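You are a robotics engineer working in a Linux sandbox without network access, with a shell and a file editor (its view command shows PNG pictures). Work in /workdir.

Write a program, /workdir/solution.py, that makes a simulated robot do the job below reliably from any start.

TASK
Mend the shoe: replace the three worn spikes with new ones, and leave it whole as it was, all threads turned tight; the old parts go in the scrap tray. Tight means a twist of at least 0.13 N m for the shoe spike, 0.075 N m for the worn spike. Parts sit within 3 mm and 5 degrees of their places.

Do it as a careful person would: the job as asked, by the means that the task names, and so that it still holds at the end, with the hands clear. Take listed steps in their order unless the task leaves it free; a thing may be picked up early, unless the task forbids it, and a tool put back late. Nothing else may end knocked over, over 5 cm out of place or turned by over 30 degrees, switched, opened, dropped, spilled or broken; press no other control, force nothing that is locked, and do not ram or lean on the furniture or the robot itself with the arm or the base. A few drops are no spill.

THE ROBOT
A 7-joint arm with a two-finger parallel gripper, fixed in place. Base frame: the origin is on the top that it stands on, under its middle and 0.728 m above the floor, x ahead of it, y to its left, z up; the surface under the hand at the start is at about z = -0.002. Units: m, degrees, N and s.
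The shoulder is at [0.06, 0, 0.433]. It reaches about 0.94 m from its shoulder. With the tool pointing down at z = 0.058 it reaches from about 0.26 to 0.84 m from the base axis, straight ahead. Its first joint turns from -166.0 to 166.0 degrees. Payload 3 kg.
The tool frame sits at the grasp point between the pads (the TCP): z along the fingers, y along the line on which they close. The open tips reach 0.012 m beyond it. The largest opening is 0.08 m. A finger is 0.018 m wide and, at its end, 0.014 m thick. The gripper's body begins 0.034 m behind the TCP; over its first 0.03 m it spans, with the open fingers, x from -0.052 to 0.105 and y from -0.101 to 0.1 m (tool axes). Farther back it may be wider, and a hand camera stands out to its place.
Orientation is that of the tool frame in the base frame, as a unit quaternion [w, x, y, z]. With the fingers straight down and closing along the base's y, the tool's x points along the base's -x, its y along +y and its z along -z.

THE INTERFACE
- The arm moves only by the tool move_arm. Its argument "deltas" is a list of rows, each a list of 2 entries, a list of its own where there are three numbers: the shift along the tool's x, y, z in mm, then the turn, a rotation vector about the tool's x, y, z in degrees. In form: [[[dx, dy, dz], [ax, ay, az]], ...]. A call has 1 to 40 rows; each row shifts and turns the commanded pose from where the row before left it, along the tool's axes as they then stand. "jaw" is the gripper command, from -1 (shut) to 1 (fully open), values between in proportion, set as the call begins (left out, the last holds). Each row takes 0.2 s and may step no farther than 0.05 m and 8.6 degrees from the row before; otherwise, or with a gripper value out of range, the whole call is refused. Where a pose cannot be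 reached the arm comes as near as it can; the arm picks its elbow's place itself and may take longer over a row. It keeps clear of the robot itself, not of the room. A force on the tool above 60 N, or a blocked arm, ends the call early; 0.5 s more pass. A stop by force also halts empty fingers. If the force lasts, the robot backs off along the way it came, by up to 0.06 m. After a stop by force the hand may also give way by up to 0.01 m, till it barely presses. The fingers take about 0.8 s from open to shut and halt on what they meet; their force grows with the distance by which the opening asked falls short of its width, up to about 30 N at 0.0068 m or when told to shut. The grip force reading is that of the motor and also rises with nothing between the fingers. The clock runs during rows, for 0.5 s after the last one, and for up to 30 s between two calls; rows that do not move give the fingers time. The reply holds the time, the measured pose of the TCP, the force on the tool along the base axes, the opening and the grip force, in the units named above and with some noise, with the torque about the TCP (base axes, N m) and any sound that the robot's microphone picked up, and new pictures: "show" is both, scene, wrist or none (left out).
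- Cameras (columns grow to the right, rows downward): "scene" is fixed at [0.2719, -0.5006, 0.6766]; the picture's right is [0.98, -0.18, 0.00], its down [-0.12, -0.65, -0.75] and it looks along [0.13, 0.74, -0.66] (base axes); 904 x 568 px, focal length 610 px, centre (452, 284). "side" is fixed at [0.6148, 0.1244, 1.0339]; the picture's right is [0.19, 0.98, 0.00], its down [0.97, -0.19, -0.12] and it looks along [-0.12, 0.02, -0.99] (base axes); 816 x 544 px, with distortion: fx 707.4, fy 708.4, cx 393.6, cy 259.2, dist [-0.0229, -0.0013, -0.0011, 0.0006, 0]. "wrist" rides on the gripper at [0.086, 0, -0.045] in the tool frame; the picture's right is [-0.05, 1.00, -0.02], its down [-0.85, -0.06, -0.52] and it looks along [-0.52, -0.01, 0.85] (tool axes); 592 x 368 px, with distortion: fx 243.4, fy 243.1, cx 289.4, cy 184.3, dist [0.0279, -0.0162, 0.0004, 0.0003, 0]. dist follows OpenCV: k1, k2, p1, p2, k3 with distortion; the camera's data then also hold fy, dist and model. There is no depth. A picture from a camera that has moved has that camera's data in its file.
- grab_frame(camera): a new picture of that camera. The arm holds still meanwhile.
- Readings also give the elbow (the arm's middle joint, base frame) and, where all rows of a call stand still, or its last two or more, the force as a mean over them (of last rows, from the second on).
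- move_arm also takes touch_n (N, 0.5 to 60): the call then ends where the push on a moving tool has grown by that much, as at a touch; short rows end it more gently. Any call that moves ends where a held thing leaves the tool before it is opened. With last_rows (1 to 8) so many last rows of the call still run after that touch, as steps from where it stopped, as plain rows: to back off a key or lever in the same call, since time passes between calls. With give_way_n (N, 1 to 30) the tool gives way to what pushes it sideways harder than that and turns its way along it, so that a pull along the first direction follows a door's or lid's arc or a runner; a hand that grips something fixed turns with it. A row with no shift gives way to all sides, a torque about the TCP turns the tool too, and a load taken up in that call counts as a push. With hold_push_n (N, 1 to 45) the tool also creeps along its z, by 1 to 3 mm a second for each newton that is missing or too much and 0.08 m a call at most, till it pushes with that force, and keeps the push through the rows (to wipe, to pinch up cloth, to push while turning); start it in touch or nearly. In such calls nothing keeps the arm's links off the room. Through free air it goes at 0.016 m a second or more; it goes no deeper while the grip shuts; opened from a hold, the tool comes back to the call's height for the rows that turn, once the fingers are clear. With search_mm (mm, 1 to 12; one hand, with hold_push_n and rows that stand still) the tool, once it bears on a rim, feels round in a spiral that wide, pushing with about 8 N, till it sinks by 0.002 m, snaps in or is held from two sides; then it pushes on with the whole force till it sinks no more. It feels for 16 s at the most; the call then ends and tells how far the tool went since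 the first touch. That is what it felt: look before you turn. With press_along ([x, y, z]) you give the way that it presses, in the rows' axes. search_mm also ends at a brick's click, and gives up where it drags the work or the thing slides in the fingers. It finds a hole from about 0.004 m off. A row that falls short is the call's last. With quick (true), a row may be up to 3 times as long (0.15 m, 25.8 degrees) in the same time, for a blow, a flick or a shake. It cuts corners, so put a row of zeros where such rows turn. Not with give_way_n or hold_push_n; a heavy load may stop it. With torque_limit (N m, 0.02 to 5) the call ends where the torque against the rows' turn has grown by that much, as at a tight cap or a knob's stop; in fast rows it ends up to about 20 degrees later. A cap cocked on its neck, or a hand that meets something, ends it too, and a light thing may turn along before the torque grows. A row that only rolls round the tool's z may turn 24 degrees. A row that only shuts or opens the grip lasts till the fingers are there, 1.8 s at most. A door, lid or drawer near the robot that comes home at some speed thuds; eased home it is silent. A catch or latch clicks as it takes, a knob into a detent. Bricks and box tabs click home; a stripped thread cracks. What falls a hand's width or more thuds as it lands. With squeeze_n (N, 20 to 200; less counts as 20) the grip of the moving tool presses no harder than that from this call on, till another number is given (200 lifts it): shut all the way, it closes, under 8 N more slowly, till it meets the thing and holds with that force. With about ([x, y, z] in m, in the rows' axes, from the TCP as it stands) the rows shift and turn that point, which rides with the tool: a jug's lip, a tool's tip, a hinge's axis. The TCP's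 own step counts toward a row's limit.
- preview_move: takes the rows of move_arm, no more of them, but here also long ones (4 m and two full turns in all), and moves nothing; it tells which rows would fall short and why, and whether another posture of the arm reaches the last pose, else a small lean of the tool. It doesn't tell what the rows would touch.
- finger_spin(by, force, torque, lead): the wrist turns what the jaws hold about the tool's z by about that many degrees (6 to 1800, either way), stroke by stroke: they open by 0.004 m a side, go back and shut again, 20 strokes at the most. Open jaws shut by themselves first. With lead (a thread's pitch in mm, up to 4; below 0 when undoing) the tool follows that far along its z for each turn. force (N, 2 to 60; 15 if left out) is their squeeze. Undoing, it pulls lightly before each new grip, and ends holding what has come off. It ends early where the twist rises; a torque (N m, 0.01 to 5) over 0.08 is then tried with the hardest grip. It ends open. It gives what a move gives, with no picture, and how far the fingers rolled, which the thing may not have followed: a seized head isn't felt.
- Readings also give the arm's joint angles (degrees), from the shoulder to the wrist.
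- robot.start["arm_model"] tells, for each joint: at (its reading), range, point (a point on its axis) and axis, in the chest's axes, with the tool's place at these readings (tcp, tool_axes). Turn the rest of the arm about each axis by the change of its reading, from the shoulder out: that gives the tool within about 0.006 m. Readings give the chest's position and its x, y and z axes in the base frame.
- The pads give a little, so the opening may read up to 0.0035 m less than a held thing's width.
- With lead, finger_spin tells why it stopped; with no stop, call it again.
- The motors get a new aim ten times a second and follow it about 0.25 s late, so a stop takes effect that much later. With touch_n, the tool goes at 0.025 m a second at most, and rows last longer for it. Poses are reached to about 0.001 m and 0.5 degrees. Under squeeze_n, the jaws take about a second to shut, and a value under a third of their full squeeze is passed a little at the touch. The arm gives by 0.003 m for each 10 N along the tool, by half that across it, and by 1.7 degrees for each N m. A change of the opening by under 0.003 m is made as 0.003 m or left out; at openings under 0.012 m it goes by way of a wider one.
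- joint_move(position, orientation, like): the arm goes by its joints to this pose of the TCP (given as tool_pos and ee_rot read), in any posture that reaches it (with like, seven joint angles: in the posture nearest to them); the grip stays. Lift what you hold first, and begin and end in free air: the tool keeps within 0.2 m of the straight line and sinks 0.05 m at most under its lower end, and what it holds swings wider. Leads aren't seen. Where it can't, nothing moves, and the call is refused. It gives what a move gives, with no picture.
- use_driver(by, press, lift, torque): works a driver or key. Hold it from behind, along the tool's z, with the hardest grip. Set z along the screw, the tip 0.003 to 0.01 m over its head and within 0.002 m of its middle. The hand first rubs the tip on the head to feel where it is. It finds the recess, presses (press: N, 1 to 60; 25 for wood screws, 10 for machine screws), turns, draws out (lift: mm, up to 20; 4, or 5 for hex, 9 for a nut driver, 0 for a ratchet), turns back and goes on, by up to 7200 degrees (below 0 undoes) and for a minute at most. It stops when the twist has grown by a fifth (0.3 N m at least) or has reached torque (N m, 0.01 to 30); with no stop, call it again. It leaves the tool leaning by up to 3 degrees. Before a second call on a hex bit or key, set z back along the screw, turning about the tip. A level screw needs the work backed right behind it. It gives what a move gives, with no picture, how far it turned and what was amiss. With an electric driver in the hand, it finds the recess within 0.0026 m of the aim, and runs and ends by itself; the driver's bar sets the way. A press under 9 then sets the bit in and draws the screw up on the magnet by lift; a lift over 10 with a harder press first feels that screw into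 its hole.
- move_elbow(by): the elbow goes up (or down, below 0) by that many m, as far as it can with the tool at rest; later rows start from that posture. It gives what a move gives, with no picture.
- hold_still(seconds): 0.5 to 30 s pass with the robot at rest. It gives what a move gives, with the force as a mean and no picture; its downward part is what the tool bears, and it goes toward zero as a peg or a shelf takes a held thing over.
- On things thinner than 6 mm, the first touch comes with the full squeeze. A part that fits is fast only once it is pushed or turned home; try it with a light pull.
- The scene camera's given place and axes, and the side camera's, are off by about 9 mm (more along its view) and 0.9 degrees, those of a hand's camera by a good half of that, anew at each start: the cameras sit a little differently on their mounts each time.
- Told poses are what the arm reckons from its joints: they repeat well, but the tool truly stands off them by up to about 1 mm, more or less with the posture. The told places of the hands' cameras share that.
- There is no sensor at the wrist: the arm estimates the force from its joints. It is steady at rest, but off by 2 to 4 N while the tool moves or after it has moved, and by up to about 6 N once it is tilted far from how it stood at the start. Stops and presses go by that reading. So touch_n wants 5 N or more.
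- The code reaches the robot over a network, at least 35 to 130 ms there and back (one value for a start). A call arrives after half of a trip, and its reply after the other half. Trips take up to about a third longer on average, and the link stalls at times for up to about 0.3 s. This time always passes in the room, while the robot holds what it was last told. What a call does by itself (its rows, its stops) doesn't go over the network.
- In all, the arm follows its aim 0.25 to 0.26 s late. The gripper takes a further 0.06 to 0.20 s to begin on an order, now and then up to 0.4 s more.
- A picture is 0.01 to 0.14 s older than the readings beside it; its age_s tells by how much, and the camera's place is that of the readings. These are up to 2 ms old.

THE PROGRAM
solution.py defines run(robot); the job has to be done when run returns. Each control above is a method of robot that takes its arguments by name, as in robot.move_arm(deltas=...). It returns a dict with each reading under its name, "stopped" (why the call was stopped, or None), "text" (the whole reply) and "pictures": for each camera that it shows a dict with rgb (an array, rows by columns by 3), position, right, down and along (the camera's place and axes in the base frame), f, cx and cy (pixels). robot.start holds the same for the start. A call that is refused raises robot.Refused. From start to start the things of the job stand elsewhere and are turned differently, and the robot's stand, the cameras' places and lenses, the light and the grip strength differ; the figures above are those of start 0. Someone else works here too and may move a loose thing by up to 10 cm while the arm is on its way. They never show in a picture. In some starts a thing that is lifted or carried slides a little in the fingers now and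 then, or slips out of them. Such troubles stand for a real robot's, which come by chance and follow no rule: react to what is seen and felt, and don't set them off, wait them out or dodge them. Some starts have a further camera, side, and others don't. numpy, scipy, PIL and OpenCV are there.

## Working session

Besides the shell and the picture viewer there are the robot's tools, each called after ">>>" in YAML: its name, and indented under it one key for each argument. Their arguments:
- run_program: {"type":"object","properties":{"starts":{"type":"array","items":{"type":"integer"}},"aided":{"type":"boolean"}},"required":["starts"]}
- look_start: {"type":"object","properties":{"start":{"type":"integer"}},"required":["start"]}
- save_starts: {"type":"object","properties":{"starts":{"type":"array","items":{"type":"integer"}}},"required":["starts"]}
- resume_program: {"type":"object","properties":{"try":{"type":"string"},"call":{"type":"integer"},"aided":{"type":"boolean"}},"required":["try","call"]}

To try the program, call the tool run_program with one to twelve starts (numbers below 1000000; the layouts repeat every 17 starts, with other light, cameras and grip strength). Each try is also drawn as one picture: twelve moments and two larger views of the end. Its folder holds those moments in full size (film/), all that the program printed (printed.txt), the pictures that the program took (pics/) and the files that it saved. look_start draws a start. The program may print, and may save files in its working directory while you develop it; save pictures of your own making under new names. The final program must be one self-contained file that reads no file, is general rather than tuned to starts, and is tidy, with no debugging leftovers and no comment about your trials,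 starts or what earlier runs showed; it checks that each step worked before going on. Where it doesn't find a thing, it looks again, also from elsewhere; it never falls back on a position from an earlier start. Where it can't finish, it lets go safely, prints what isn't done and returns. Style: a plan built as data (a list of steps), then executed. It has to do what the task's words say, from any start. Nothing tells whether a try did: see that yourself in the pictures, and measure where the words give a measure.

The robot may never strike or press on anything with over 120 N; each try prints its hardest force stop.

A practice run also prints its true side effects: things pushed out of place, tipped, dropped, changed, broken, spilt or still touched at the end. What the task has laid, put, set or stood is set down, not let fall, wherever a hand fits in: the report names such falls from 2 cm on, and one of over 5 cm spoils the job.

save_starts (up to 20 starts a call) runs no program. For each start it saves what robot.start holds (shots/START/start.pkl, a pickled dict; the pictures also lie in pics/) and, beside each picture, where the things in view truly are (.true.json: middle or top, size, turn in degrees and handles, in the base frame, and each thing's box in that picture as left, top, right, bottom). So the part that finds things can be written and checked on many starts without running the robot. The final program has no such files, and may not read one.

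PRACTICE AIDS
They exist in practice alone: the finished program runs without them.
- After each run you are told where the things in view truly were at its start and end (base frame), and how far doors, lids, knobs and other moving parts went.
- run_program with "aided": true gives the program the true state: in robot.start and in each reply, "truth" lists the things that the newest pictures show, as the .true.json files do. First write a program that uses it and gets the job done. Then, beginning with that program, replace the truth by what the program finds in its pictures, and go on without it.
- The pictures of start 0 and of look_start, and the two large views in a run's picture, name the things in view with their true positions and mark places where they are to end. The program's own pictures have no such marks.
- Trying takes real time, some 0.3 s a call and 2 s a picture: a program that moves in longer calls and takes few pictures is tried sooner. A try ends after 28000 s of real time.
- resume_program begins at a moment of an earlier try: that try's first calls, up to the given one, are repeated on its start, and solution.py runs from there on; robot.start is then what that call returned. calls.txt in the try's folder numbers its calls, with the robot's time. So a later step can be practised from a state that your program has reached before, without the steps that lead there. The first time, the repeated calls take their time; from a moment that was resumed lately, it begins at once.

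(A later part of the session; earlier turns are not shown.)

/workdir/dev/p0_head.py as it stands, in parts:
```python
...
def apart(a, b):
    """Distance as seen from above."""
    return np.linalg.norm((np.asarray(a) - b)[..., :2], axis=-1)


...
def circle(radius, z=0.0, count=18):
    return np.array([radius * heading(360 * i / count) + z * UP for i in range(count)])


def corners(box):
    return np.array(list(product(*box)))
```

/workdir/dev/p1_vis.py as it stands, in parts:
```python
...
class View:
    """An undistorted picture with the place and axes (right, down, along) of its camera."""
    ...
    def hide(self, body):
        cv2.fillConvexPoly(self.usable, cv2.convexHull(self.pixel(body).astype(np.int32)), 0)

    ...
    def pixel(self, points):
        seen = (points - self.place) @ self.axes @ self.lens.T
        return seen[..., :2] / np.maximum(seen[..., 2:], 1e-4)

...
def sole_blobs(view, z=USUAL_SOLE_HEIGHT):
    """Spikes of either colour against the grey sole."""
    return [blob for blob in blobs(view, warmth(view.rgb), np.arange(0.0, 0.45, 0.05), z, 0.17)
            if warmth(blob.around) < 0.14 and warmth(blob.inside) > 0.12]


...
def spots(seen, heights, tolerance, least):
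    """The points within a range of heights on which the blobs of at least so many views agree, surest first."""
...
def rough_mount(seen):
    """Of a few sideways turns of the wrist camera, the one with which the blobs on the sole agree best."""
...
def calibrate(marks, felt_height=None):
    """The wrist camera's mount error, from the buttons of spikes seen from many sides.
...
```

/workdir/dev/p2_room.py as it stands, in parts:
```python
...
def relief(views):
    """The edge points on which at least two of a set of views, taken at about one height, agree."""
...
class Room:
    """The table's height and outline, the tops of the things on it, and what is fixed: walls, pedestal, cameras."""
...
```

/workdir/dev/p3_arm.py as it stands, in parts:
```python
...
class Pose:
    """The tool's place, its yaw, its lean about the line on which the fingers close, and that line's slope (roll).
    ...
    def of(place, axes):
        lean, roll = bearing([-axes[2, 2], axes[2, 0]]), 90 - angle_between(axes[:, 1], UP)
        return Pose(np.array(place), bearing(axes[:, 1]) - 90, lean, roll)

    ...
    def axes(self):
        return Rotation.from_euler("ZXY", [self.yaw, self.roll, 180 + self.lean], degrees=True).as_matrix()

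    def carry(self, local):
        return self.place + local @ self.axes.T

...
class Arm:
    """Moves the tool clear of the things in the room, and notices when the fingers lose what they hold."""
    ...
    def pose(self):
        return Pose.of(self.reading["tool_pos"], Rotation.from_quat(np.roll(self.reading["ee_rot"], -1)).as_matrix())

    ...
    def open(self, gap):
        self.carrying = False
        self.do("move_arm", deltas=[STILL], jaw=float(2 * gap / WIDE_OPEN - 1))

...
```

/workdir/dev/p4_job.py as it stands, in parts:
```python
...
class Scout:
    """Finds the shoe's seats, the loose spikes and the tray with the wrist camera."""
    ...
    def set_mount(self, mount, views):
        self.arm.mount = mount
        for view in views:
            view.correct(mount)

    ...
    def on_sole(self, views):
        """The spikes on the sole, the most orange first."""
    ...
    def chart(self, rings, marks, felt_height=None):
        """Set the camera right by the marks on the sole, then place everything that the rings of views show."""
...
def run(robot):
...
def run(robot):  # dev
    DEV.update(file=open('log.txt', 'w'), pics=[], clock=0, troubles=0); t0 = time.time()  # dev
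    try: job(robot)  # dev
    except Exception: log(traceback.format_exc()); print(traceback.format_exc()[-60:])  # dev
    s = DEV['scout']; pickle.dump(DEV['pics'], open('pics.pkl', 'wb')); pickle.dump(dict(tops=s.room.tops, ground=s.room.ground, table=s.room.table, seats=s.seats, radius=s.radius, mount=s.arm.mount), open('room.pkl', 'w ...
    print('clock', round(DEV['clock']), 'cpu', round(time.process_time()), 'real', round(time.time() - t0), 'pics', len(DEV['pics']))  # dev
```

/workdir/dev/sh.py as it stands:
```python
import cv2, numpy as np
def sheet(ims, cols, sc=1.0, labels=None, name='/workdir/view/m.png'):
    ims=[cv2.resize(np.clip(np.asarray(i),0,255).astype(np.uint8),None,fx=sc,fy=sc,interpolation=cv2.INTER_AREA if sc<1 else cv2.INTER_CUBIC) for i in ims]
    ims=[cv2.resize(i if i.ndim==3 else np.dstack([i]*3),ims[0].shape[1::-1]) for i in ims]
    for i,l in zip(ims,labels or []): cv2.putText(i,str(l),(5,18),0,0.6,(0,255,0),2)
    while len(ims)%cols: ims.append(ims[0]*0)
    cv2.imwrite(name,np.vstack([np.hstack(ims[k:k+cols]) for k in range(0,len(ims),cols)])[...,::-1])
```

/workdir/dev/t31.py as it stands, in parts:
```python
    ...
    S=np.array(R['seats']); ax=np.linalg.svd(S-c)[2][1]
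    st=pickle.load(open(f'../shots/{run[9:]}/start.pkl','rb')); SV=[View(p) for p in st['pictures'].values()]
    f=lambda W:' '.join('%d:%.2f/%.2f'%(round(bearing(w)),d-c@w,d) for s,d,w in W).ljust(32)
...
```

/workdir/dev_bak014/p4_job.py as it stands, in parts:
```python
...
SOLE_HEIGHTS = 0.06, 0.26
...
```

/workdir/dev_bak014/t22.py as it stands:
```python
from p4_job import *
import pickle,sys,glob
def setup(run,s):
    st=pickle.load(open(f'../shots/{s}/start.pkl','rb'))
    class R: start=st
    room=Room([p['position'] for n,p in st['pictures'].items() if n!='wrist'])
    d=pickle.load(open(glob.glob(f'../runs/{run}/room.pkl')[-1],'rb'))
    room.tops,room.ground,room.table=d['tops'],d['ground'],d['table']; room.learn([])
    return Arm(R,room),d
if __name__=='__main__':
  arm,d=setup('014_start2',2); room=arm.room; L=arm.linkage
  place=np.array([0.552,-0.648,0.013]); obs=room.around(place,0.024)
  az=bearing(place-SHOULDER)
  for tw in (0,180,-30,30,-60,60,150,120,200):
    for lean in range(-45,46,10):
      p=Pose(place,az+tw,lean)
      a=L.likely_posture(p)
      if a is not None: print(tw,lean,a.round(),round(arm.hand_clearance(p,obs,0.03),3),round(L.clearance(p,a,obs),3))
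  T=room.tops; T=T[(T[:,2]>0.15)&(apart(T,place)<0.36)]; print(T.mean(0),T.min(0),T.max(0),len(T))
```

View /workdir/runs/034_start5102/film.png

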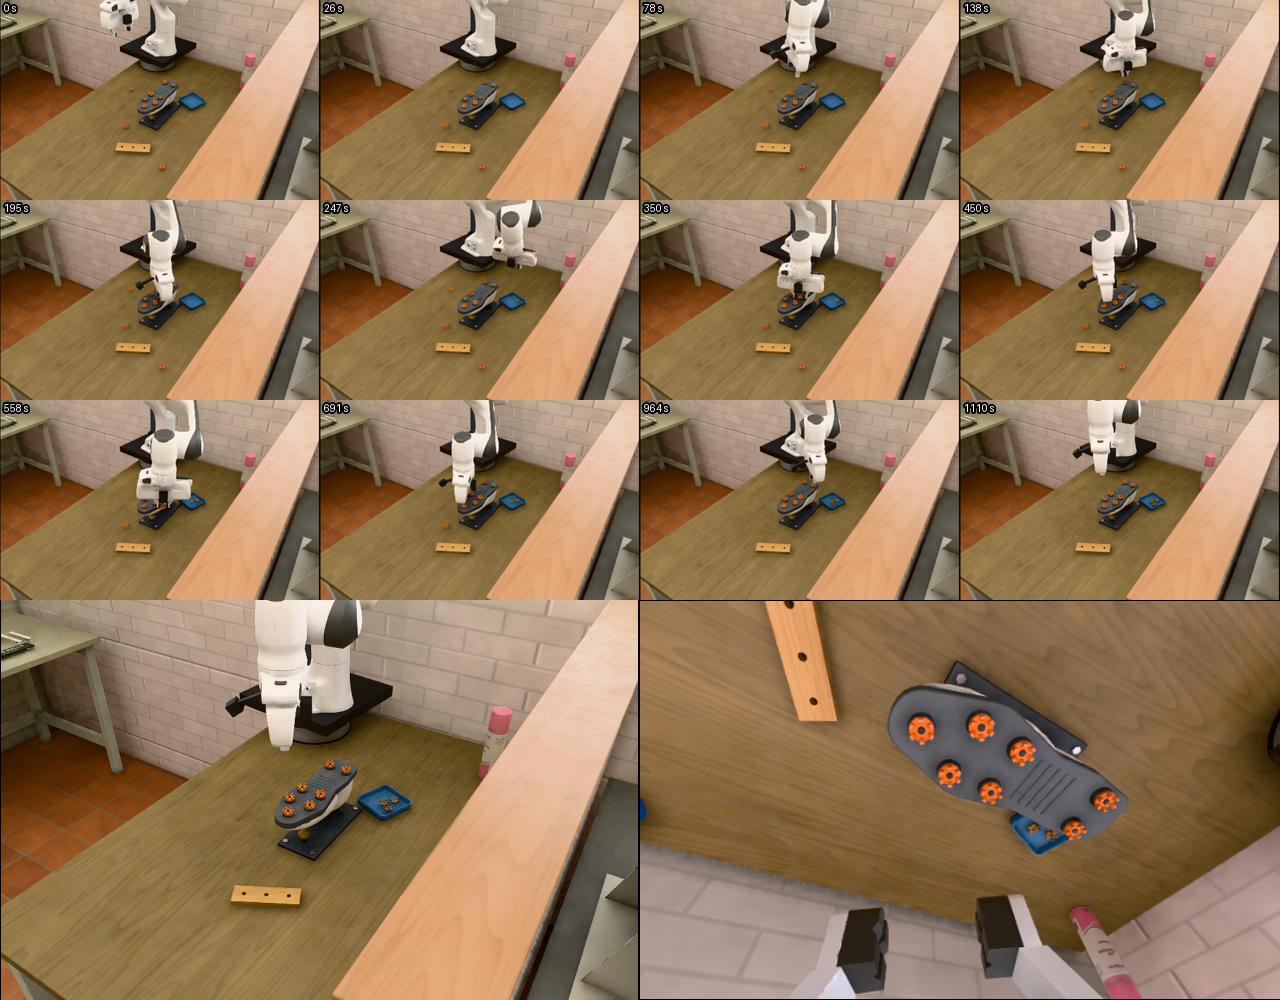

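>>> run_program:
  starts: [6002,6004,6006,6007,6009,6010,6011,6013,6014,6015,6016,6017]

```text
start 6002: the program ran to its end; ended at 988 s after 482 calls; force stops 0; side effects: none; picture: runs/035_start6002/film.png
truly, at the start (base frame, m): shoe spike middle [0.331, -0.208, -0.001], turned -14.0 degrees; shoe spike middle [0.616, -0.195, 0.152], turned -50.0 degrees; shoe spike middle [0.553, -0.309, -0.001], turned -73.0 degrees; shoe spike middle [0.581, -0.151, 0.152], turned -50.0 degrees; shoe spike middle [0.843, -0.069, -0.001], turned 154.0 degrees; shoe spike middle [0.493, -0.043, 0.152], turned -50.0 degrees; shoe spike middle [0.534, -0.008, 0.152], turned -50.0 degrees; worn spike middle [0.673, -0.215, 0.152], turned -50.0 degrees; worn spike middle [0.626, -0.113, 0.152], turned -50.0 degrees; worn spike middle [0.664, -0.155, 0.152], turned -50.0 degrees; spike scrap top [0.404, 0.135, -0.004], turned -34.0 degrees
truly, at the end (base frame, m): shoe spike middle [0.673, -0.215, 0.152], turned 32.0 degrees; shoe spike middle [0.616, -0.195, 0.152], turned -50.0 degrees; shoe spike middle [0.664, -0.155, 0.152], turned -52.0 degrees; shoe spike middle [0.581, -0.151, 0.152], turned -50.0 degrees; shoe spike middle [0.626, -0.113, 0.152], turned 176.0 degrees; shoe spike middle [0.493, -0.043, 0.152], turned -50.0 degrees; shoe spike middle [0.534, -0.008, 0.152], turned -50.0 degrees; worn spike middle [0.42, 0.162, 0.004], turned 49.0 degrees; worn spike middle [0.404, 0.135, 0.004], turned 19.0 degrees; worn spike middle [0.377, 0.151, 0.004], turned -47.0 degrees; spike scrap top [0.404, 0.135, -0.004], turned -34.0 degrees; spike block middle [0.755, -0.369, -0.001], turned 67.0 degrees
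The shoe is mended.

start 6004: the program ran to its end; ended at 1264 s after 718 calls; force stops 0; side effects: none; picture: runs/035_start6004/film.png
truly, at the start (base frame, m): shoe spike middle [0.559, 0.289, 0.138], turned 6.0 degrees; shoe spike middle [0.443, 0.083, 0.003], turned -72.0 degrees; shoe spike middle [0.511, 0.312, 0.138], turned 6.0 degrees; shoe spike middle [0.705, 0.421, 0.003], turned -147.0 degrees; shoe spike middle [0.461, 0.305, 0.138], turned 6.0 degrees; shoe spike middle [0.511, 0.491, 0.003], turned 95.0 degrees; shoe spike middle [0.338, 0.289, 0.138], turned 6.0 degrees; worn spike middle [0.517, 0.257, 0.138], turned 6.0 degrees; worn spike middle [0.467, 0.253, 0.138], turned 6.0 degrees; worn spike middle [0.343, 0.242, 0.138], turned 6.0 degrees; spike scrap top [0.172, 0.314, 0.0], turned -30.0 degrees; spike block middle [0.687, 0.275, 0.003], turned 143.0 degrees
truly, at the end (base frame, m): shoe spike middle [0.559, 0.289, 0.138], turned 6.0 degrees; shoe spike middle [0.343, 0.242, 0.138], turned 5.0 degrees; shoe spike middle [0.511, 0.312, 0.138], turned 6.0 degrees; shoe spike middle [0.467, 0.253, 0.138], turned 8.0 degrees; shoe spike middle [0.461, 0.305, 0.138], turned 7.0 degrees; shoe spike middle [0.517, 0.257, 0.138], turned 128.0 degrees; shoe spike middle [0.338, 0.289, 0.138], turned 7.0 degrees; worn spike middle [0.186, 0.339, 0.007], turned 50.0 degrees; worn spike middle [0.158, 0.29, 0.007], turned -144.0 degrees; worn spike middle [0.171, 0.315, 0.007], turned 87.0 degrees; spike scrap top [0.172, 0.314, 0.0], turned -30.0 degrees; spike block middle [0.687, 0.275, 0.003], turned 143.0 degrees; paperback middle [0.934, 0.378, 0.082], turned -177.0 degrees
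start new spike 2 in its thread: the spike slipped out of the fingers
start new spike 3 in its thread: the spike slipped out of the fingers
The shoe is mended.

start 6006: the program ran to its end; ended at 1076 s after 561 calls; force stops 0; side effects: none; picture: runs/035_start6006/film.png
truly, at the start (base frame, m): shoe spike middle [0.288, 0.354, 0.152], turned -97.0 degrees; shoe spike middle [0.264, 0.408, 0.152], turned -97.0 degrees; shoe spike middle [0.325, 0.401, 0.152], turned -97.0 degrees; shoe spike middle [0.413, 0.431, 0.003], turned -111.0 degrees; shoe spike middle [0.101, 0.506, 0.003], turned -155.0 degrees; shoe spike middle [0.429, 0.274, 0.003], turned 143.0 degrees; shoe spike middle [0.344, 0.592, 0.152], turned -97.0 degrees; worn spike middle [0.291, 0.598, 0.152], turned -97.0 degrees; worn spike middle [0.272, 0.463, 0.152], turned -97.0 degrees; worn spike middle [0.329, 0.456, 0.152], turned -97.0 degrees; spike scrap top [0.162, 0.654, -0.001], turned 134.0 degrees; toilet cleaner bottle middle [0.536, 0.155, 0.132], turned -146.0 degrees
truly, at the end (base frame, m): shoe spike middle [0.288, 0.354, 0.152], turned -97.0 degrees; shoe spike middle [0.264, 0.408, 0.152], turned -96.0 degrees; shoe spike middle [0.325, 0.401, 0.152], turned -97.0 degrees; shoe spike middle [0.272, 0.463, 0.152], turned -174.0 degrees; shoe spike middle [0.291, 0.598, 0.152], turned -23.0 degrees; shoe spike middle [0.329, 0.456, 0.152], turned -73.0 degrees; shoe spike middle [0.344, 0.592, 0.152], turned -97.0 degrees; worn spike middle [0.162, 0.657, 0.007], turned -157.0 degrees; worn spike middle [0.147, 0.683, 0.007], turned -149.0 degrees; worn spike middle [0.136, 0.641, 0.007], turned 127.0 degrees; spike scrap top [0.162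, 0.657, -0.001], turned 134.0 degrees; ball sleeve middle [0.42, 0.769, 0.064], turned 129.0 degrees; soda crystals tub middle [0.57, 0.474, 0.061], turned -53.0 degrees; scrap tray middle [0.162, 0.657, 0.007], turned 134.0 degrees
The shoe is mended.

start 6007: the program ran to its end; ended at 1125 s after 561 calls; force stops 0; side effects: none; picture: runs/035_start6007/film.png
truly, at the start (base frame, m): shoe spike middle [0.199, 0.34, 0.141], turned -131.0 degrees; shoe spike middle [0.209, 0.396, 0.141], turned -131.0 degrees; shoe spike middle [0.073, 0.351, 0.0], turned -63.0 degrees; shoe spike middle [0.244, 0.433, 0.141], turned -131.0 degrees; shoe spike middle [0.034, 0.323, 0.0], turned -144.0 degrees; shoe spike middle [0.179, 0.266, 0.0], turned -146.0 degrees; shoe spike middle [0.369, 0.497, 0.141], turned -131.0 degrees; worn spike middle [0.331, 0.529, 0.141], turned -131.0 degrees; worn spike middle [0.253, 0.357, 0.141], turned -131.0 degrees; worn spike middle [0.285, 0.398, 0.141], turned -131.0 degrees; spike scrap top [0.414, 0.636, -0.004], turned -140.0 degrees
truly, at the end (base frame, m): shoe spike middle [0.199, 0.34, 0.141], turned -131.0 degrees; shoe spike middle [0.209, 0.396, 0.141], turned -131.0 degrees; shoe spike middle [0.253, 0.357, 0.141], turned 52.0 degrees; shoe spike middle [0.244, 0.433, 0.141], turned -131.0 degrees; shoe spike middle [0.331, 0.529, 0.141], turned 125.0 degrees; shoe spike middle [0.285, 0.398, 0.141], turned -79.0 degrees; shoe spike middle [0.369, 0.497, 0.141], turned -130.0 degrees; worn spike middle [0.415, 0.637, 0.004], turned 37.0 degrees; worn spike middle [0.4, 0.663, 0.004], turned -64.0 degrees; worn spike middle [0.441, 0.652, 0.004], turned -156.0 degrees; spike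 scrap top [0.415, 0.637, -0.004], turned -140.0 degrees; scrap tray middle [0.415, 0.637, 0.004], turned -140.0 degrees
The shoe is mended.

start 6009: the program ran to its end; ended at 1088 s after 569 calls; force stops 0; side effects: none; picture: runs/035_start6009/film.png
truly, at the start (base frame, m): shoe spike middle [0.362, 0.359, 0.133], turned -90.0 degrees; shoe spike middle [0.335, 0.404, 0.133], turned -90.0 degrees; shoe spike middle [0.389, 0.403, 0.133], turned -90.0 degrees; shoe spike middle [0.337, 0.452, 0.133], turned -90.0 degrees; shoe spike middle [0.281, 0.503, 0.003], turned -108.0 degrees; shoe spike middle [0.251, 0.168, 0.003], turned 69.0 degrees; shoe spike middle [0.441, 0.14, 0.003], turned 180.0 degrees; worn spike middle [0.387, 0.451, 0.133], turned -90.0 degrees; worn spike middle [0.34, 0.571, 0.133], turned -90.0 degrees; worn spike middle [0.386, 0.57, 0.133], turned -90.0 degrees; spike scrap top [0.281, 0.74, -0.001], turned -83.0 degrees; spike block middle [0.377, 0.248, 0.002], turned 56.0 degrees
truly, at the end (base frame, m): shoe spike middle [0.362, 0.359, 0.133], turned -90.0 degrees; shoe spike middle [0.335, 0.404, 0.133], turned -90.0 degrees; shoe spike middle [0.389, 0.403, 0.133], turned -90.0 degrees; shoe spike middle [0.337, 0.452, 0.133], turned -90.0 degrees; shoe spike middle [0.387, 0.451, 0.133], turned 115.0 degrees; shoe spike middle [0.34, 0.571, 0.133], turned 118.0 degrees; shoe spike middle [0.386, 0.57, 0.133], turned -29.0 degrees; worn spike middle [0.253, 0.741, 0.006], turned -78.0 degrees; worn spike middle [0.28, 0.713, 0.006], turned -165.0 degrees; worn spike middle [0.28, 0.741, 0.006], turned 159.0 degrees; spike scrap top [0.281, 0.741, -0.001], turned -83.0 degrees; spike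 block middle [0.377, 0.248, 0.002], turned 56.0 degrees
The shoe is mended.

start 6010: the program ran to its end; ended at 1167 s after 574 calls; force stops 0; side effects: none; picture: runs/035_start6010/film.png
truly, at the start (base frame, m): shoe spike middle [0.228, 0.308, 0.14], turned -131.0 degrees; shoe spike middle [0.237, 0.362, 0.14], turned -131.0 degrees; shoe spike middle [0.281, 0.325, 0.14], turned -131.0 degrees; shoe spike middle [0.272, 0.4, 0.14], turned -131.0 degrees; shoe spike middle [0.295, 0.221, 0.001], turned -165.0 degrees; shoe spike middle [0.081, 0.409, 0.001], turned 96.0 degrees; shoe spike middle [0.404, 0.36, 0.001], turned -178.0 degrees; worn spike middle [0.313, 0.365, 0.14], turned -131.0 degrees; worn spike middle [0.356, 0.495, 0.14], turned -131.0 degrees; worn spike middle [0.394, 0.463, 0.14], turned -131.0 degrees; spike scrap top [0.539, 0.604, -0.003], turned -144.0 degrees; spike block middle [0.148, 0.161, 0.0], turned 96.0 degrees
truly, at the end (base frame, m): shoe spike middle [0.228, 0.308, 0.14], turned -130.0 degrees; shoe spike middle [0.237, 0.362, 0.14], turned -129.0 degrees; shoe spike middle [0.281, 0.325, 0.14], turned -131.0 degrees; shoe spike middle [0.272, 0.4, 0.14], turned -130.0 degrees; shoe spike middle [0.394, 0.463, 0.14], turned -152.0 degrees; shoe spike middle [0.356, 0.495, 0.14], turned 124.0 degrees; shoe spike middle [0.313, 0.365, 0.14], turned 179.0 degrees; worn spike middle [0.555, 0.58, 0.005], turned 125.0 degrees; worn spike middle [0.539, 0.604, 0.005], turned -102.0 degrees; worn spike middle [0.514, 0.591, 0.005], turned -140.0 degrees; spike scrap top [0.539, 0.604, -0.003], turned -144.0 degrees; spike block middle [0.148, 0.161, 0.0], turned 96.0 degrees
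The shoe is mended.

start 6011: the program ran to its end; ended at 905 s after 484 calls; force stops 0; side effects: none; picture: runs/035_start6011/film.png
truly, at the start (base frame, m): shoe spike middle [0.349, 0.219, 0.136], turned -95.0 degrees; shoe spike middle [0.325, 0.267, 0.136], turned -95.0 degrees; shoe spike middle [0.54, 0.427, 0.001], turned -55.0 degrees; shoe spike middle [0.332, 0.316, 0.136], turned -95.0 degrees; shoe spike middle [0.487, 0.028, 0.001], turned -57.0 degrees; shoe spike middle [0.272, 0.215, 0.001], turned 168.0 degrees; shoe spike middle [0.392, 0.435, 0.136], turned -95.0 degrees; worn spike middle [0.344, 0.439, 0.136], turned -95.0 degrees; worn spike middle [0.383, 0.312, 0.136], turned -95.0 degrees; worn spike middle [0.381, 0.262, 0.136], turned -95.0 degrees; spike scrap top [0.419, 0.6, -0.002], turned -75.0 degrees; spike block middle [0.338, 0.035, 0.001], turned 38.0 degrees
truly, at the end (base frame, m): shoe spike middle [0.349, 0.219, 0.136], turned -95.0 degrees; shoe spike middle [0.325, 0.267, 0.136], turned -95.0 degrees; shoe spike middle [0.344, 0.439, 0.136], turned 62.0 degrees; shoe spike middle [0.332, 0.316, 0.136], turned -95.0 degrees; shoe spike middle [0.381, 0.262, 0.136], turned 54.0 degrees; shoe spike middle [0.272, 0.215, 0.001], turned 168.0 degrees; shoe spike middle [0.392, 0.435, 0.136], turned -95.0 degrees; worn spike middle [0.42, 0.6, 0.005], turned -172.0 degrees; worn spike middle [0.383, 0.312, 0.136], turned -95.0 degrees; worn spike middle [0.434, 0.575, 0.005], turned -42.0 degrees; spike scrap top [0.419, 0.6, -0.002], turned -75.0 degrees; spike block middle [0.338, 0.035, 0.001], turned 38.0 degrees
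unscrew worn spike 2: there is no room to turn the spike
unscrew worn spike 2: there is no room to turn the spike
unscrew worn spike 2: there is no room to turn the spike
unscrew worn spike 2: there is no room to turn the spike
unscrew worn spike 2: there is no room to turn the spike
unscrew worn spike 2: there is no room to turn the spike
unscrew worn spike 2: there is no room to turn the spike
unscrew worn spike 2: there is no room to turn the spike
make sure that sound spike 1 is tight: there is no room to turn the spike
make sure that sound spike 1 is tight: there is no room to turn the spike
make sure that sound spike 1 is tight: there is no room to turn the spike
make sure that sound spike 1 is tight: there is no room to turn the spike
make sure that sound spike 1 is tight: there is no room to turn the spike
make sure that sound spike 1 is tight: there is no room to turn the spike
make sure that sound spike 1 is tight: there is no room to turn the spike
make sure that sound spike 1 is tight: there is no room to turn the spike
make sure that sound spike 2 is tight: there is no room to turn the spike
make sure that sound spike 2 is tight: there is no room to turn the spike
make sure that sound spike 2 is tight: there is no room to turn the spike
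make sure that sound spike 2 is tight: there is no room to turn the spike
make sure that sound spike 2 is tight: there is no room to turn the spike
make sure that sound spike 2 is tight: there is no room to turn the spike
make sure that sound spike 2 is tight: there is no room to turn the spike
make sure that sound spike 2 is tight: there is no room to turn the spike
make sure that sound spike 3 is tight: there is no room to turn the spike
make sure that sound spike 3 is tight: there is no room to turn the spike
make sure that sound spike 3 is tight: there is no room to turn the spike
make sure that sound spike 3 is tight: there is no room to turn the spike
make sure that sound spike 3 is tight: there is no room to turn the spike
make sure that sound spike 3 is tight: there is no room to turn the spike
make sure that sound spike 3 is tight: there is no room to turn the spike
make sure that sound spike 3 is tight: there is no room to turn the spike
Not done: unscrew worn spike 2; lay worn spike 2 in the scrap tray; start new spike 2 in its thread; turn new spike 2 tight; make sure that sound spike 1 is tight; make sure that sound spike 2 is tight; make sure that sound spike 3 is tight

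start 6013: the program ran to its end; ended at 1038 s after 506 calls; force stops 0; side effects: none; picture: runs/035_start6013/film.png
truly, at the start (base frame, m): shoe spike middle [0.739, 0.375, 0.004], turned 114.0 degrees; shoe spike middle [0.455, 0.289, 0.141], turned -2.0 degrees; shoe spike middle [0.516, 0.173, 0.004], turned 105.0 degrees; shoe spike middle [0.405, 0.293, 0.141], turned -2.0 degrees; shoe spike middle [0.406, 0.346, 0.141], turned -2.0 degrees; shoe spike middle [0.279, 0.3, 0.141], turned -2.0 degrees; shoe spike middle [0.74, 0.216, 0.004], turned -129.0 degrees; worn spike middle [0.503, 0.316, 0.141], turned -2.0 degrees; worn spike middle [0.457, 0.346, 0.141], turned -2.0 degrees; worn spike middle [0.281, 0.348, 0.141], turned -2.0 degrees; spike scrap top [0.35, 0.149, 0.001], turned -71.0 degrees; scrap tray middle [0.35, 0.149, 0.008], turned -71.0 degrees
truly, at the end (base frame, m): shoe spike middle [0.457, 0.346, 0.141], turned -149.0 degrees; shoe spike middle [0.455, 0.289, 0.141], turned -2.0 degrees; shoe spike middle [0.281, 0.348, 0.141], turned 130.0 degrees; shoe spike middle [0.405, 0.293, 0.141], turned -2.0 degrees; shoe spike middle [0.406, 0.346, 0.141], turned -2.0 degrees; shoe spike middle [0.279, 0.3, 0.141], turned -2.0 degrees; shoe spike middle [0.503, 0.316, 0.141], turned -7.0 degrees; worn spike middle [0.351, 0.18, 0.008], turned 75.0 degrees; worn spike middle [0.325, 0.135, 0.008], turned -10.0 degrees; worn spike middle [0.35, 0.15, 0.008], turned 7.0 degrees; spike scrap top [0.35, 0.149, 0.001], turned -71.0 degrees; scrap tray middle [0.35, 0.149, 0.008], turned -71.0 degrees; spike block middle [0.663, 0.259, 0.004], turned 90.0 degrees
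The shoe is mended.

start 6014: the program ran to its end; ended at 1280 s after 629 calls; force stops 0; side effects: none; picture: runs/035_start6014/film.png
truly, at the start (base frame, m): shoe spike middle [0.548, 0.431, 0.146], turned 6.0 degrees; shoe spike middle [0.654, 0.554, 0.004], turned 105.0 degrees; shoe spike middle [0.437, 0.543, 0.004], turned 154.0 degrees; shoe spike middle [0.452, 0.393, 0.146], turned 6.0 degrees; shoe spike middle [0.446, 0.447, 0.146], turned 6.0 degrees; shoe spike middle [0.323, 0.381, 0.146], turned 6.0 degrees; shoe spike middle [0.479, 0.598, 0.004], turned 64.0 degrees; worn spike middle [0.504, 0.397, 0.146], turned 6.0 degrees; worn spike middle [0.498, 0.455, 0.146], turned 6.0 degrees; worn spike middle [0.318, 0.431, 0.146], turned 6.0 degrees; spike scrap top [0.132, 0.414, 0.001], turned 22.0 degrees; lid middle [-0.135, 0.632, 0.209], turned -17.0 degrees; scrap tray middle [0.132, 0.414, 0.009], turned 22.0 degrees; air freshener can middle [-0.135, 0.632, 0.106], turned -17.0 degrees
truly, at the end (base frame, m): shoe spike middle [0.548, 0.431, 0.146], turned 7.0 degrees; shoe spike middle [0.504, 0.397, 0.146], turned 120.0 degrees; shoe spike middle [0.318, 0.431, 0.146], turned 28.0 degrees; shoe spike middle [0.452, 0.393, 0.146], turned 7.0 degrees; shoe spike middle [0.446, 0.447, 0.146], turned 7.0 degrees; shoe spike middle [0.323, 0.381, 0.146], turned 7.0 degrees; shoe spike middle [0.498, 0.455, 0.146], turned 63.0 degrees; worn spike middle [0.147, 0.389, 0.009], turned 95.0 degrees; worn spike middle [0.132, 0.414, 0.009], turned 77.0 degrees; worn spike middle [0.118, 0.441, 0.009], turned 79.0 degrees; spike scrap top [0.132, 0.415, 0.001], turned 23.0 degrees; spike block middle [0.66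, 0.376, 0.022], turned 147.0 degrees
start new spike 2 in its thread: the new spike is not where it was expected
The shoe is mended.

start 6015: the program ran to its end; ended at 1213 s after 648 calls; force stops 0; side effects: none; picture: runs/035_start6015/film.png
truly, at the start (base frame, m): shoe spike middle [0.243, 0.699, 0.004], turned -81.0 degrees; shoe spike middle [0.24, 0.388, 0.132], turned -134.0 degrees; shoe spike middle [0.278, 0.35, 0.132], turned -134.0 degrees; shoe spike middle [0.274, 0.42, 0.132], turned -134.0 degrees; shoe spike middle [0.171, 0.309, 0.004], turned -179.0 degrees; shoe spike middle [0.289, 0.272, 0.004], turned 39.0 degrees; shoe spike middle [0.391, 0.472, 0.132], turned -134.0 degrees; worn spike middle [0.228, 0.338, 0.132], turned -134.0 degrees; worn spike middle [0.358, 0.503, 0.132], turned -134.0 degrees; worn spike middle [0.31, 0.386, 0.132], turned -134.0 degrees; spike scrap top [0.5, 0.627, 0.001], turned -134.0 degrees
truly, at the end (base frame, m): shoe spike middle [0.31, 0.386, 0.132], turned 30.0 degrees; shoe spike middle [0.24, 0.388, 0.132], turned -134.0 degrees; shoe spike middle [0.278, 0.35, 0.133], turned -133.0 degrees; shoe spike middle [0.274, 0.42, 0.132], turned -134.0 degrees; shoe spike middle [0.228, 0.338, 0.132], turned 27.0 degrees; shoe spike middle [0.358, 0.503, 0.133], turned 142.0 degrees; shoe spike middle [0.391, 0.472, 0.132], turned -133.0 degrees; worn spike middle [0.515, 0.602, 0.007], turned -179.0 degrees; worn spike middle [0.477, 0.614, 0.007], turned -74.0 degrees; worn spike middle [0.501, 0.628, 0.007], turned 139.0 degrees; spike scrap top [0.5, 0.627, 0.001], turned -134.0 degrees; scrap tray middle [0.5, 0.627, 0.007], turned -134.0 degrees
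start new spike 3 in its thread: the arm did not get to its place (stopped in row 4: the force on the tool changed by as much as was asked; the commanded pose now lies on the row's line, as far along as the tool got)
The shoe is mended.

start 6016: the program ran to its end; ended at 1030 s after 486 calls; force stops 0; side effects: none; picture: runs/035_start6016/film.png
truly, at the start (base frame, m): shoe spike middle [0.466, 0.228, 0.13], turned -5.0 degrees; shoe spike middle [0.614, 0.29, 0.004], turned 137.0 degrees; shoe spike middle [0.397, 0.103, 0.004], turned -128.0 degrees; shoe spike middle [0.376, 0.212, 0.13], turned -5.0 degrees; shoe spike middle [0.646, 0.147, 0.004], turned -140.0 degrees; shoe spike middle [0.261, 0.225, 0.13], turned -5.0 degrees; shoe spike middle [0.265, 0.269, 0.13], turned -5.0 degrees; worn spike middle [0.38, 0.26, 0.13], turned -5.0 degrees; worn spike middle [0.421, 0.206, 0.13], turned -5.0 degrees; worn spike middle [0.426, 0.258, 0.13], turned -5.0 degrees; spike scrap top [0.279, 0.106, 0.001], turned -104.0 degrees
truly, at the end (base frame, m): shoe spike middle [0.466, 0.228, 0.13], turned -5.0 degrees; shoe spike middle [0.426, 0.258, 0.13], turned -150.0 degrees; shoe spike middle [0.38, 0.26, 0.13], turned -38.0 degrees; shoe spike middle [0.376, 0.212, 0.13], turned -4.0 degrees; shoe spike middle [0.421, 0.206, 0.13], turned -48.0 degrees; shoe spike middle [0.261, 0.225, 0.13], turned -4.0 degrees; shoe spike middle [0.265, 0.269, 0.13], turned -5.0 degrees; worn spike middle [0.278, 0.107, 0.008], turned 8.0 degrees; worn spike middle [0.279, 0.08, 0.008], turned 66.0 degrees; worn spike middle [0.292, 0.13, 0.008], turned 40.0 degrees; spike scrap top [0.279, 0.106, 0.001], turned -104.0 degrees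; wine bottle middle [0.33, 0.395, 0.14], turned -173.0 degrees; spike block middle [0.613, 0.337, 0.02], turned 157.0 degrees; scrap tray middle [0.279, 0.106, 0.008], turned -104.0 degrees
The shoe is mended.

start 6017: the program ran to its end; ended at 1147 s after 607 calls; force stops 0; side effects: none; picture: runs/035_start6017/film.png
truly, at the start (base frame, m): shoe spike middle [0.351, -0.155, 0.005], turned -120.0 degrees; shoe spike middle [0.42, 0.104, 0.145], turned -140.0 degrees; shoe spike middle [0.457, 0.06, 0.145], turned -140.0 degrees; shoe spike middle [0.388, -0.045, 0.005], turned 162.0 degrees; shoe spike middle [0.495, 0.095, 0.145], turned -140.0 degrees; shoe spike middle [0.265, -0.081, 0.005], turned 125.0 degrees; shoe spike middle [0.592, 0.179, 0.145], turned -140.0 degrees; worn spike middle [0.402, 0.051, 0.145], turned -140.0 degrees; worn spike middle [0.461, 0.136, 0.145], turned -140.0 degrees; worn spike middle [0.56, 0.217, 0.145], turned -140.0 degrees; spike scrap top [0.755, 0.319, 0.001], turned -97.0 degrees
truly, at the end (base frame, m): shoe spike middle [0.461, 0.136, 0.145], turned 152.0 degrees; shoe spike middle [0.42, 0.104, 0.145], turned -140.0 degrees; shoe spike middle [0.457, 0.06, 0.145], turned -139.0 degrees; shoe spike middle [0.402, 0.051, 0.145], turned -87.0 degrees; shoe spike middle [0.495, 0.095, 0.145], turned -140.0 degrees; shoe spike middle [0.56, 0.217, 0.145], turned 21.0 degrees; shoe spike middle [0.592, 0.179, 0.145], turned -139.0 degrees; worn spike middle [0.743, 0.345, 0.009], turned 155.0 degrees; worn spike middle [0.727, 0.32, 0.009], turned 83.0 degrees; worn spike middle [0.757, 0.291, 0.009], turned -180.0 degrees; spike scrap top [0.756, 0.32, 0.001], turned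 -97.0 degrees; scrap tray middle [0.756, 0.32, 0.009], turned -97.0 degrees
start new spike 3 in its thread: the new spike has shifted in the fingers
The shoe is mended.
```

View /workdir/runs/035_start6011/film.png

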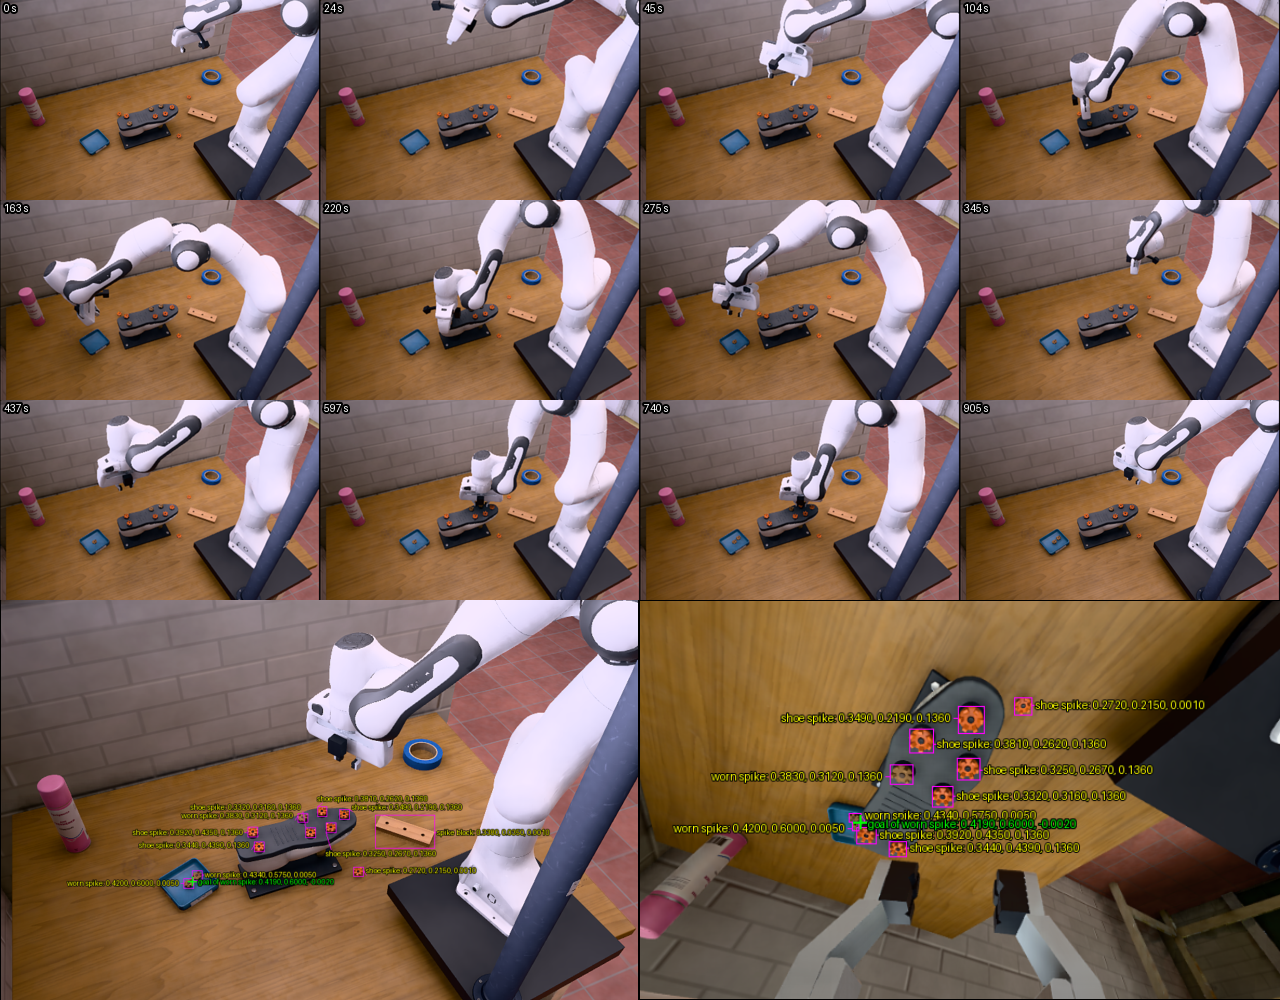

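```bash
cd /workdir/dev; cp ../solution.py final_v3.py; ls ../runs/035_start6011/pics | head -8; ls ../runs/035_start6011/pics | wc -l; cat ../runs/035_start6011/pics/$(ls ../runs/035_start6011/pics | grep json | sed -n 4p); cat t18.py | head -20; cat t22.py | head -20
```

```text
000_scene.json
000_scene.png
000_side.json
000_side.png
000_wrist.json
000_wrist.png
006_wrist.json
006_wrist.png
138
{"position": [0.2728, 0.4183, 0.6396], "right": [0.7251, 0.6879, -0.0348], "down": [0.679, -0.7055, 0.2032], "along": [0.1153, -0.171, -0.9785], "f": 225.0, "cx": 299.4, "cy": 175.6, "fy": 225.5, "dist": [0.0182, -0.0089, 0.0009, -0.0, 0], "model": "radial", "age_s": 0.044}from t12 import *
def views(run,mount=None):
    P=load(run); R=pickle.load(open(glob.glob(f'/workdir/runs/{run}/room.pkl')[-1],'rb')); V=[]
    for p in P:
        l=p['last']; T=Rotation.from_quat(np.roll(l['ee_rot'],-1)).as_matrix(); gap=l['finger_gap']
        pose=Pose(np.array(l['tool_pos']),bearing(T[:,1])-90,bearing([-T[2,2],T[2,0]]))
        v=View(p['pic'],R['mount'] if mount is None else mount,pose); v.truth=p['truth']; v.last=l
        inner=0 if l['grip_force']>10 else gap/2-0.002
        f=np.vstack([corners([(-0.012,0.012),(inner,gap/2+0.017),(0.018,)]),corners([(-0.014,0.014),(inner,gap/2+0.03),(-0.04,)])])
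        for s in (1,-1): v.hide(pose.carry(f*[1,s,1]))
        V.append(v)
    return V,R
if __name__=='__main__':
    V,R=views('012_start0'); c=np.mean(R['seats'],0)
    for ring in (V[:6],V[6:14],V[14:19]):
        g={v:grain(v) for v in ring}
        cl=[edge_points(v,sorted(ring,key=lambda o:apart(o.place,v.place))[1:5],g) for v in ring]
        print([len(C) for C in cl],[int(((apart(C,c)<0.2)&(C[:,2]>c[2]+0.03)).sum()) for C in cl])
        C=relief(ring); print('  kept',((apart(C,c)<0.2)&(C[:,2]>c[2]+0.03)).sum())
    sheet([(v.rgb*(0.5+0.5*v.usable[...,None])).astype(np.uint8) for v in (V[0],V[7],V[14],V[16],V[18],V[19])],3,sc=0.8)
from p4_job import *
import pickle,sys,glob
def setup(run,s):
    st=pickle.load(open(f'../shots/{int(s)%17}/start.pkl','rb'))
    class R: start=st
    room=Room([p['position'] for n,p in st['pictures'].items() if n!='wrist'])
    d=pickle.load(open(glob.glob(f'../runs/{run}/room.pkl')[-1],'rb'))
    room.tops,room.ground,room.table=d['tops'],d['ground'],d['table']; room.learn([])
    return Arm(R,room),d
if __name__=='__main__':
  arm,d=setup('014_start2',2); room=arm.room; L=arm.linkage
  place=np.array([0.552,-0.648,0.013]); obs=room.around(place,0.024)
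  az=bearing(place-SHOULDER)
  for tw in (0,180,-30,30,-60,60,150,120,200):
    for lean in range(-45,46,10):
      p=Pose(place,az+tw,lean)
      a=L.likely_posture(p)
      if a is not None: print(tw,lean,a.round(),round(arm.hand_clearance(p,obs,0.03),3),round(L.clearance(p,a,obs),3))
  T=room.tops; T=T[(T[:,2]>0.15)&(apart(T,place)<0.36)]; print(T.mean(0),T.min(0),T.max(0),len(T))
```

>>> save_starts:
  starts: [6011]

```text
shots/6011: start.pkl, pics/000_scene.true.json, pics/000_wrist.true.json, pics/000_side.true.json
```

```bash
cd /workdir/dev; head -c 1500 ../runs/035_start6011/calls.txt; echo; ls ../runs/035_start6011/pics | grep png | tr '\n' ' ' | sed 's/_wrist.png//g'; cat topv.py
```

```text
1 1.4 s move_arm
2 5.3 s joint_move
3 5.3 s preview_move
4 6.1 s move_arm
5 6.2 s grab_frame
6 6.3 s preview_move
7 8.4 s move_arm
8 9.2 s move_arm
9 9.3 s grab_frame
10 9.4 s preview_move
11 11.5 s move_arm
12 12.3 s move_arm
13 12.4 s grab_frame
14 12.4 s preview_move
15 14.6 s move_arm
16 15.4 s move_arm
17 15.5 s grab_frame
18 17.6 s joint_move
19 17.6 s preview_move
20 18.4 s move_arm
21 18.5 s grab_frame
22 18.6 s preview_move
23 20.7 s move_arm
24 21.5 s move_arm
25 21.6 s grab_frame
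26 23.6 s preview_move
27 25.3 s move_arm
28 26.1 s move_arm
29 26.2 s grab_frame
30 26.2 s preview_move
31 28.0 s move_arm
32 28.8 s move_arm
33 28.9 s grab_frame
34 28.9 s preview_move
35 30.7 s move_arm
36 31.5 s move_arm
37 31.5 s grab_frame
38 31.6 s preview_move
39 33.4 s move_arm
40 34.2 s move_arm
41 34.2 s grab_frame
42 34.3 s preview_move
43 36.1 s move_arm
44 36.9 s move_arm
45 36.9 s grab_frame
46 37.0 s preview_move
47 38.8 s move_arm
48 39.5 s move_arm
49 39.6 s grab_frame
50 39.7 s preview_move
51 41.5 s move_arm
52 42.2 s move_arm
53 42.3 s grab_frame
54 42.4 s preview_move
55 44.1 s move_arm
56 44.9 s move_arm
57 45.0 s grab_frame
58 75.0 s preview_move
59 77.0 s move_arm
60 77.8 s move_arm
61 77.9 s grab_frame
62 78.0 s preview_move
63 80.5 s move_arm
64 81.3 s move_arm
65 81.4 s grab_frame
66 83.6 s joint_move
67 83.6 s preview_move
68 84.4 s move_arm
69 84.5 s grab_frame
70 84.5 s preview_move
71 87.2 s move_arm
72 88.0 s move_arm
73 88.1 s grab_frame
74 88.2 s preview_
000_scene.png 000_side.png 000 006 010 015 019 024 028 033 038 042 047 051 056 060 065 070 075 079 084 088 105 109 114 118 122 127 155 167 171 175 179 183 188 192 196 201 205 213 220 239 243 247 251 255 259 266 272 282 313 371 382 386 390 394 398 403 407 411 415 419 423 427 434 442 451 484 527 from t32 import *
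from p4_job import *
from sh import sheet
def top(s,V,cc,span=0.6,N=500,minz=0.03):
    S=N/span; H=np.array([[1/S,0,cc[0]-N/2/S],[0,-1/S,cc[1]+N/2/S],[0,0,1]])
    acc=np.zeros((N,N,3)); w=np.zeros((N,N))
    for v in V[:14]:
        W=lambda im:cv2.warpPerspective(im,v.from_level(s.room.table)@H,(N,N),flags=cv2.INTER_LINEAR|cv2.WARP_INVERSE_MAP)
        u=W(v.usable); acc+=W(v.rgb)*u[...,None]; w+=u
    im=(0.7*acc/np.maximum(w,1)[...,None]).astype(np.uint8)
    px=lambda p:np.column_stack([(p[:,0]-cc[0])*S+N/2,N/2-(p[:,1]-cc[1])*S]).astype(np.int32)
    P=np.vstack([s.room.tops,s.room.fixed]); P=P[P[:,2]>minz]; P=P[np.argsort(P[:,2])]; q=px(P); ok=np.all((q>=1)&(q<N-1),axis=1)
    col=cv2.applyColorMap(np.clip(P[ok,2]/0.35*255,0,255).astype(np.uint8)[None],cv2.COLORMAP_JET)[0][:,::-1]
    for d in ((0,0),(0,1),(1,0),(1,1)): im[q[ok,1]+d[0],q[ok,0]+d[1]]=col
    return im
if __name__=='__main__':
    import sys
    run=sys.argv[1]; s,V,R=scout_of(run); cc=np.array([float(sys.argv[2]),float(sys.argv[3])])
    film=cv2.imread(sorted(glob.glob(f'../runs/{run}/film/*.png'))[int(sys.argv[4])])[...,::-1]
    ims=[top(s,V,cc),cv2.resize(film,(800,500))]+[cv2.resize(V[int(i)].rgb,(800,500)).astype(np.uint8) for i in sys.argv[5:6]]
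    sheet([np.hstack(ims)],1,0.85)
```

```bash
cd /workdir/dev; cat > replay.py <<'EOF'
from p4_job import *
import glob, json, pickle
def load(run):
    st=pickle.load(open(f'../shots/{run[9:]}/start.pkl','rb'))
    class R: start=st
    arm=Arm(R,Room([p['position'] for n,p in st['pictures'].items() if n!='wrist']))
    v0=View(st['pictures']['wrist']); rel=arm.pose.axes.T@v0.axes; V=[]
    for f in sorted(glob.glob(f'../runs/{run}/pics/*_wrist.png'))[1:]:
        p=json.load(open(f[:-3]+'json')); p['rgb']=cv2.imread(f)[...,::-1]
        v=View(p); T=v.axes@rel.T; v.pose=Pose.of(v.place-T@arm.camera,T); gap=0.08 if len(V)<19 else 0.0 if len(V)<25 else 0.032
        fb=np.vstack([corners([(-0.012,0.012),(gap/2-0.002,gap/2+0.017),(0.018,)]),corners([(-0.014,0.014),(gap/2-0.002,gap/2+0.03),(-0.04,)])])
        for s in (1,-1): v.hide(v.pose.carry(fb*[1,s,1]))
        V.append(v)
    return Scout(arm),V
def replay(run,felt):
    s,V=load(run); high,over,close=V[:6],V[6:14],V[14:19]
    seen=[b for v in high for b in sole_blobs(v)]; s.set_mount(rough_mount(seen),V)
    s.shoe=np.median([m.place for m in spots(seen,SOLE_HEIGHTS,0.016,3)],0)
    marks=s.on_sole(high+over); s.set_mount(calibrate(marks),V); s.shoe=np.mean([m.place for m in marks],0)
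    s.chart([high,over,close],s.on_sole(V[:19]),felt); s.set_mount(s.arm.mount,V); s.overview=over
    return s,V
EOF
cat > t53.py <<'EOF'
from replay import *
from sh import sheet
s,V=replay('035_start6011',0.1387); room=s.room
G=room.tops[(apart(room.tops,s.shoe)<0.25)&(room.tops[:,2]>s.shoe[2]+0.02)]
print(len(G),G.min(0),G.max(0),np.histogram(G[:,2],6))
for i,ring in enumerate((V[:6],V[6:14])):
    P=relief(ring); print(i,(cKDTree(P).query(G)[0]<1e-9).sum())
ims=[]
for v in (V[0],V[3],V[7],V[11],V[14],V[16]):
    im=v.rgb.astype(np.uint8).copy()
    for q in v.pixel(G): cv2.circle(im,tuple(q.astype(int).clip(-999,999).tolist()),1,(0,255,0),-1)
    ims.append(im)
sheet(ims,3,0.8)
EOF
PYTHONPATH=.:$PYTHONPATH python t53.py | cut -c1-250
```

```text
   0.0    6 on_sole [(14, 0.24, 0.0127), (11, 0.24, 0.0126), (14, 0.24, 0.0128), (14, 0.24, 0.0128), (9, 0.11, 0.0122), (14, 0.11, 0.0121), (14, 0.11, 0.0119)]
   0.0    7 calibrate 7 [ 0.9986 -2.6586 -2.1993 -3.0944  3.6342  8.6646] px 0.05323516018450693
   0.0   11 on_sole [(14, 0.25, 0.0126), (19, 0.25, 0.0129), (17, 0.24, 0.0128), (19, 0.24, 0.0129), (11, 0.12, 0.0124), (18, 0.11, 0.0121), (18, 0.11, 0.0121)]
   0.0   12 calibrate 7 [ 2.063  -3.5705 -0.2581 -3.5821  1.8159 11.8784] px 0.056397744461483726
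   0.0   41 chart R 0.011471586245542405 table -0.006131132715102208 spares [array([0.5417, 0.4273, 0.0042]), array([0.4879, 0.0277, 0.0038]), array([0.2724, 0.2149, 0.0033])] [17, 15, 14] Tray(middle=array([ 0.4204,  0.5997, -0.0061]), half=np.float
2 [0.3528 0.318  0.374 ] [0.3534 0.3183 0.374 ] (array([1, 0, 0, 0, 0, 1]), array([0.374, 0.374, 0.374, 0.374, 0.374, 0.374, 0.374]))
0 0
1 2
```

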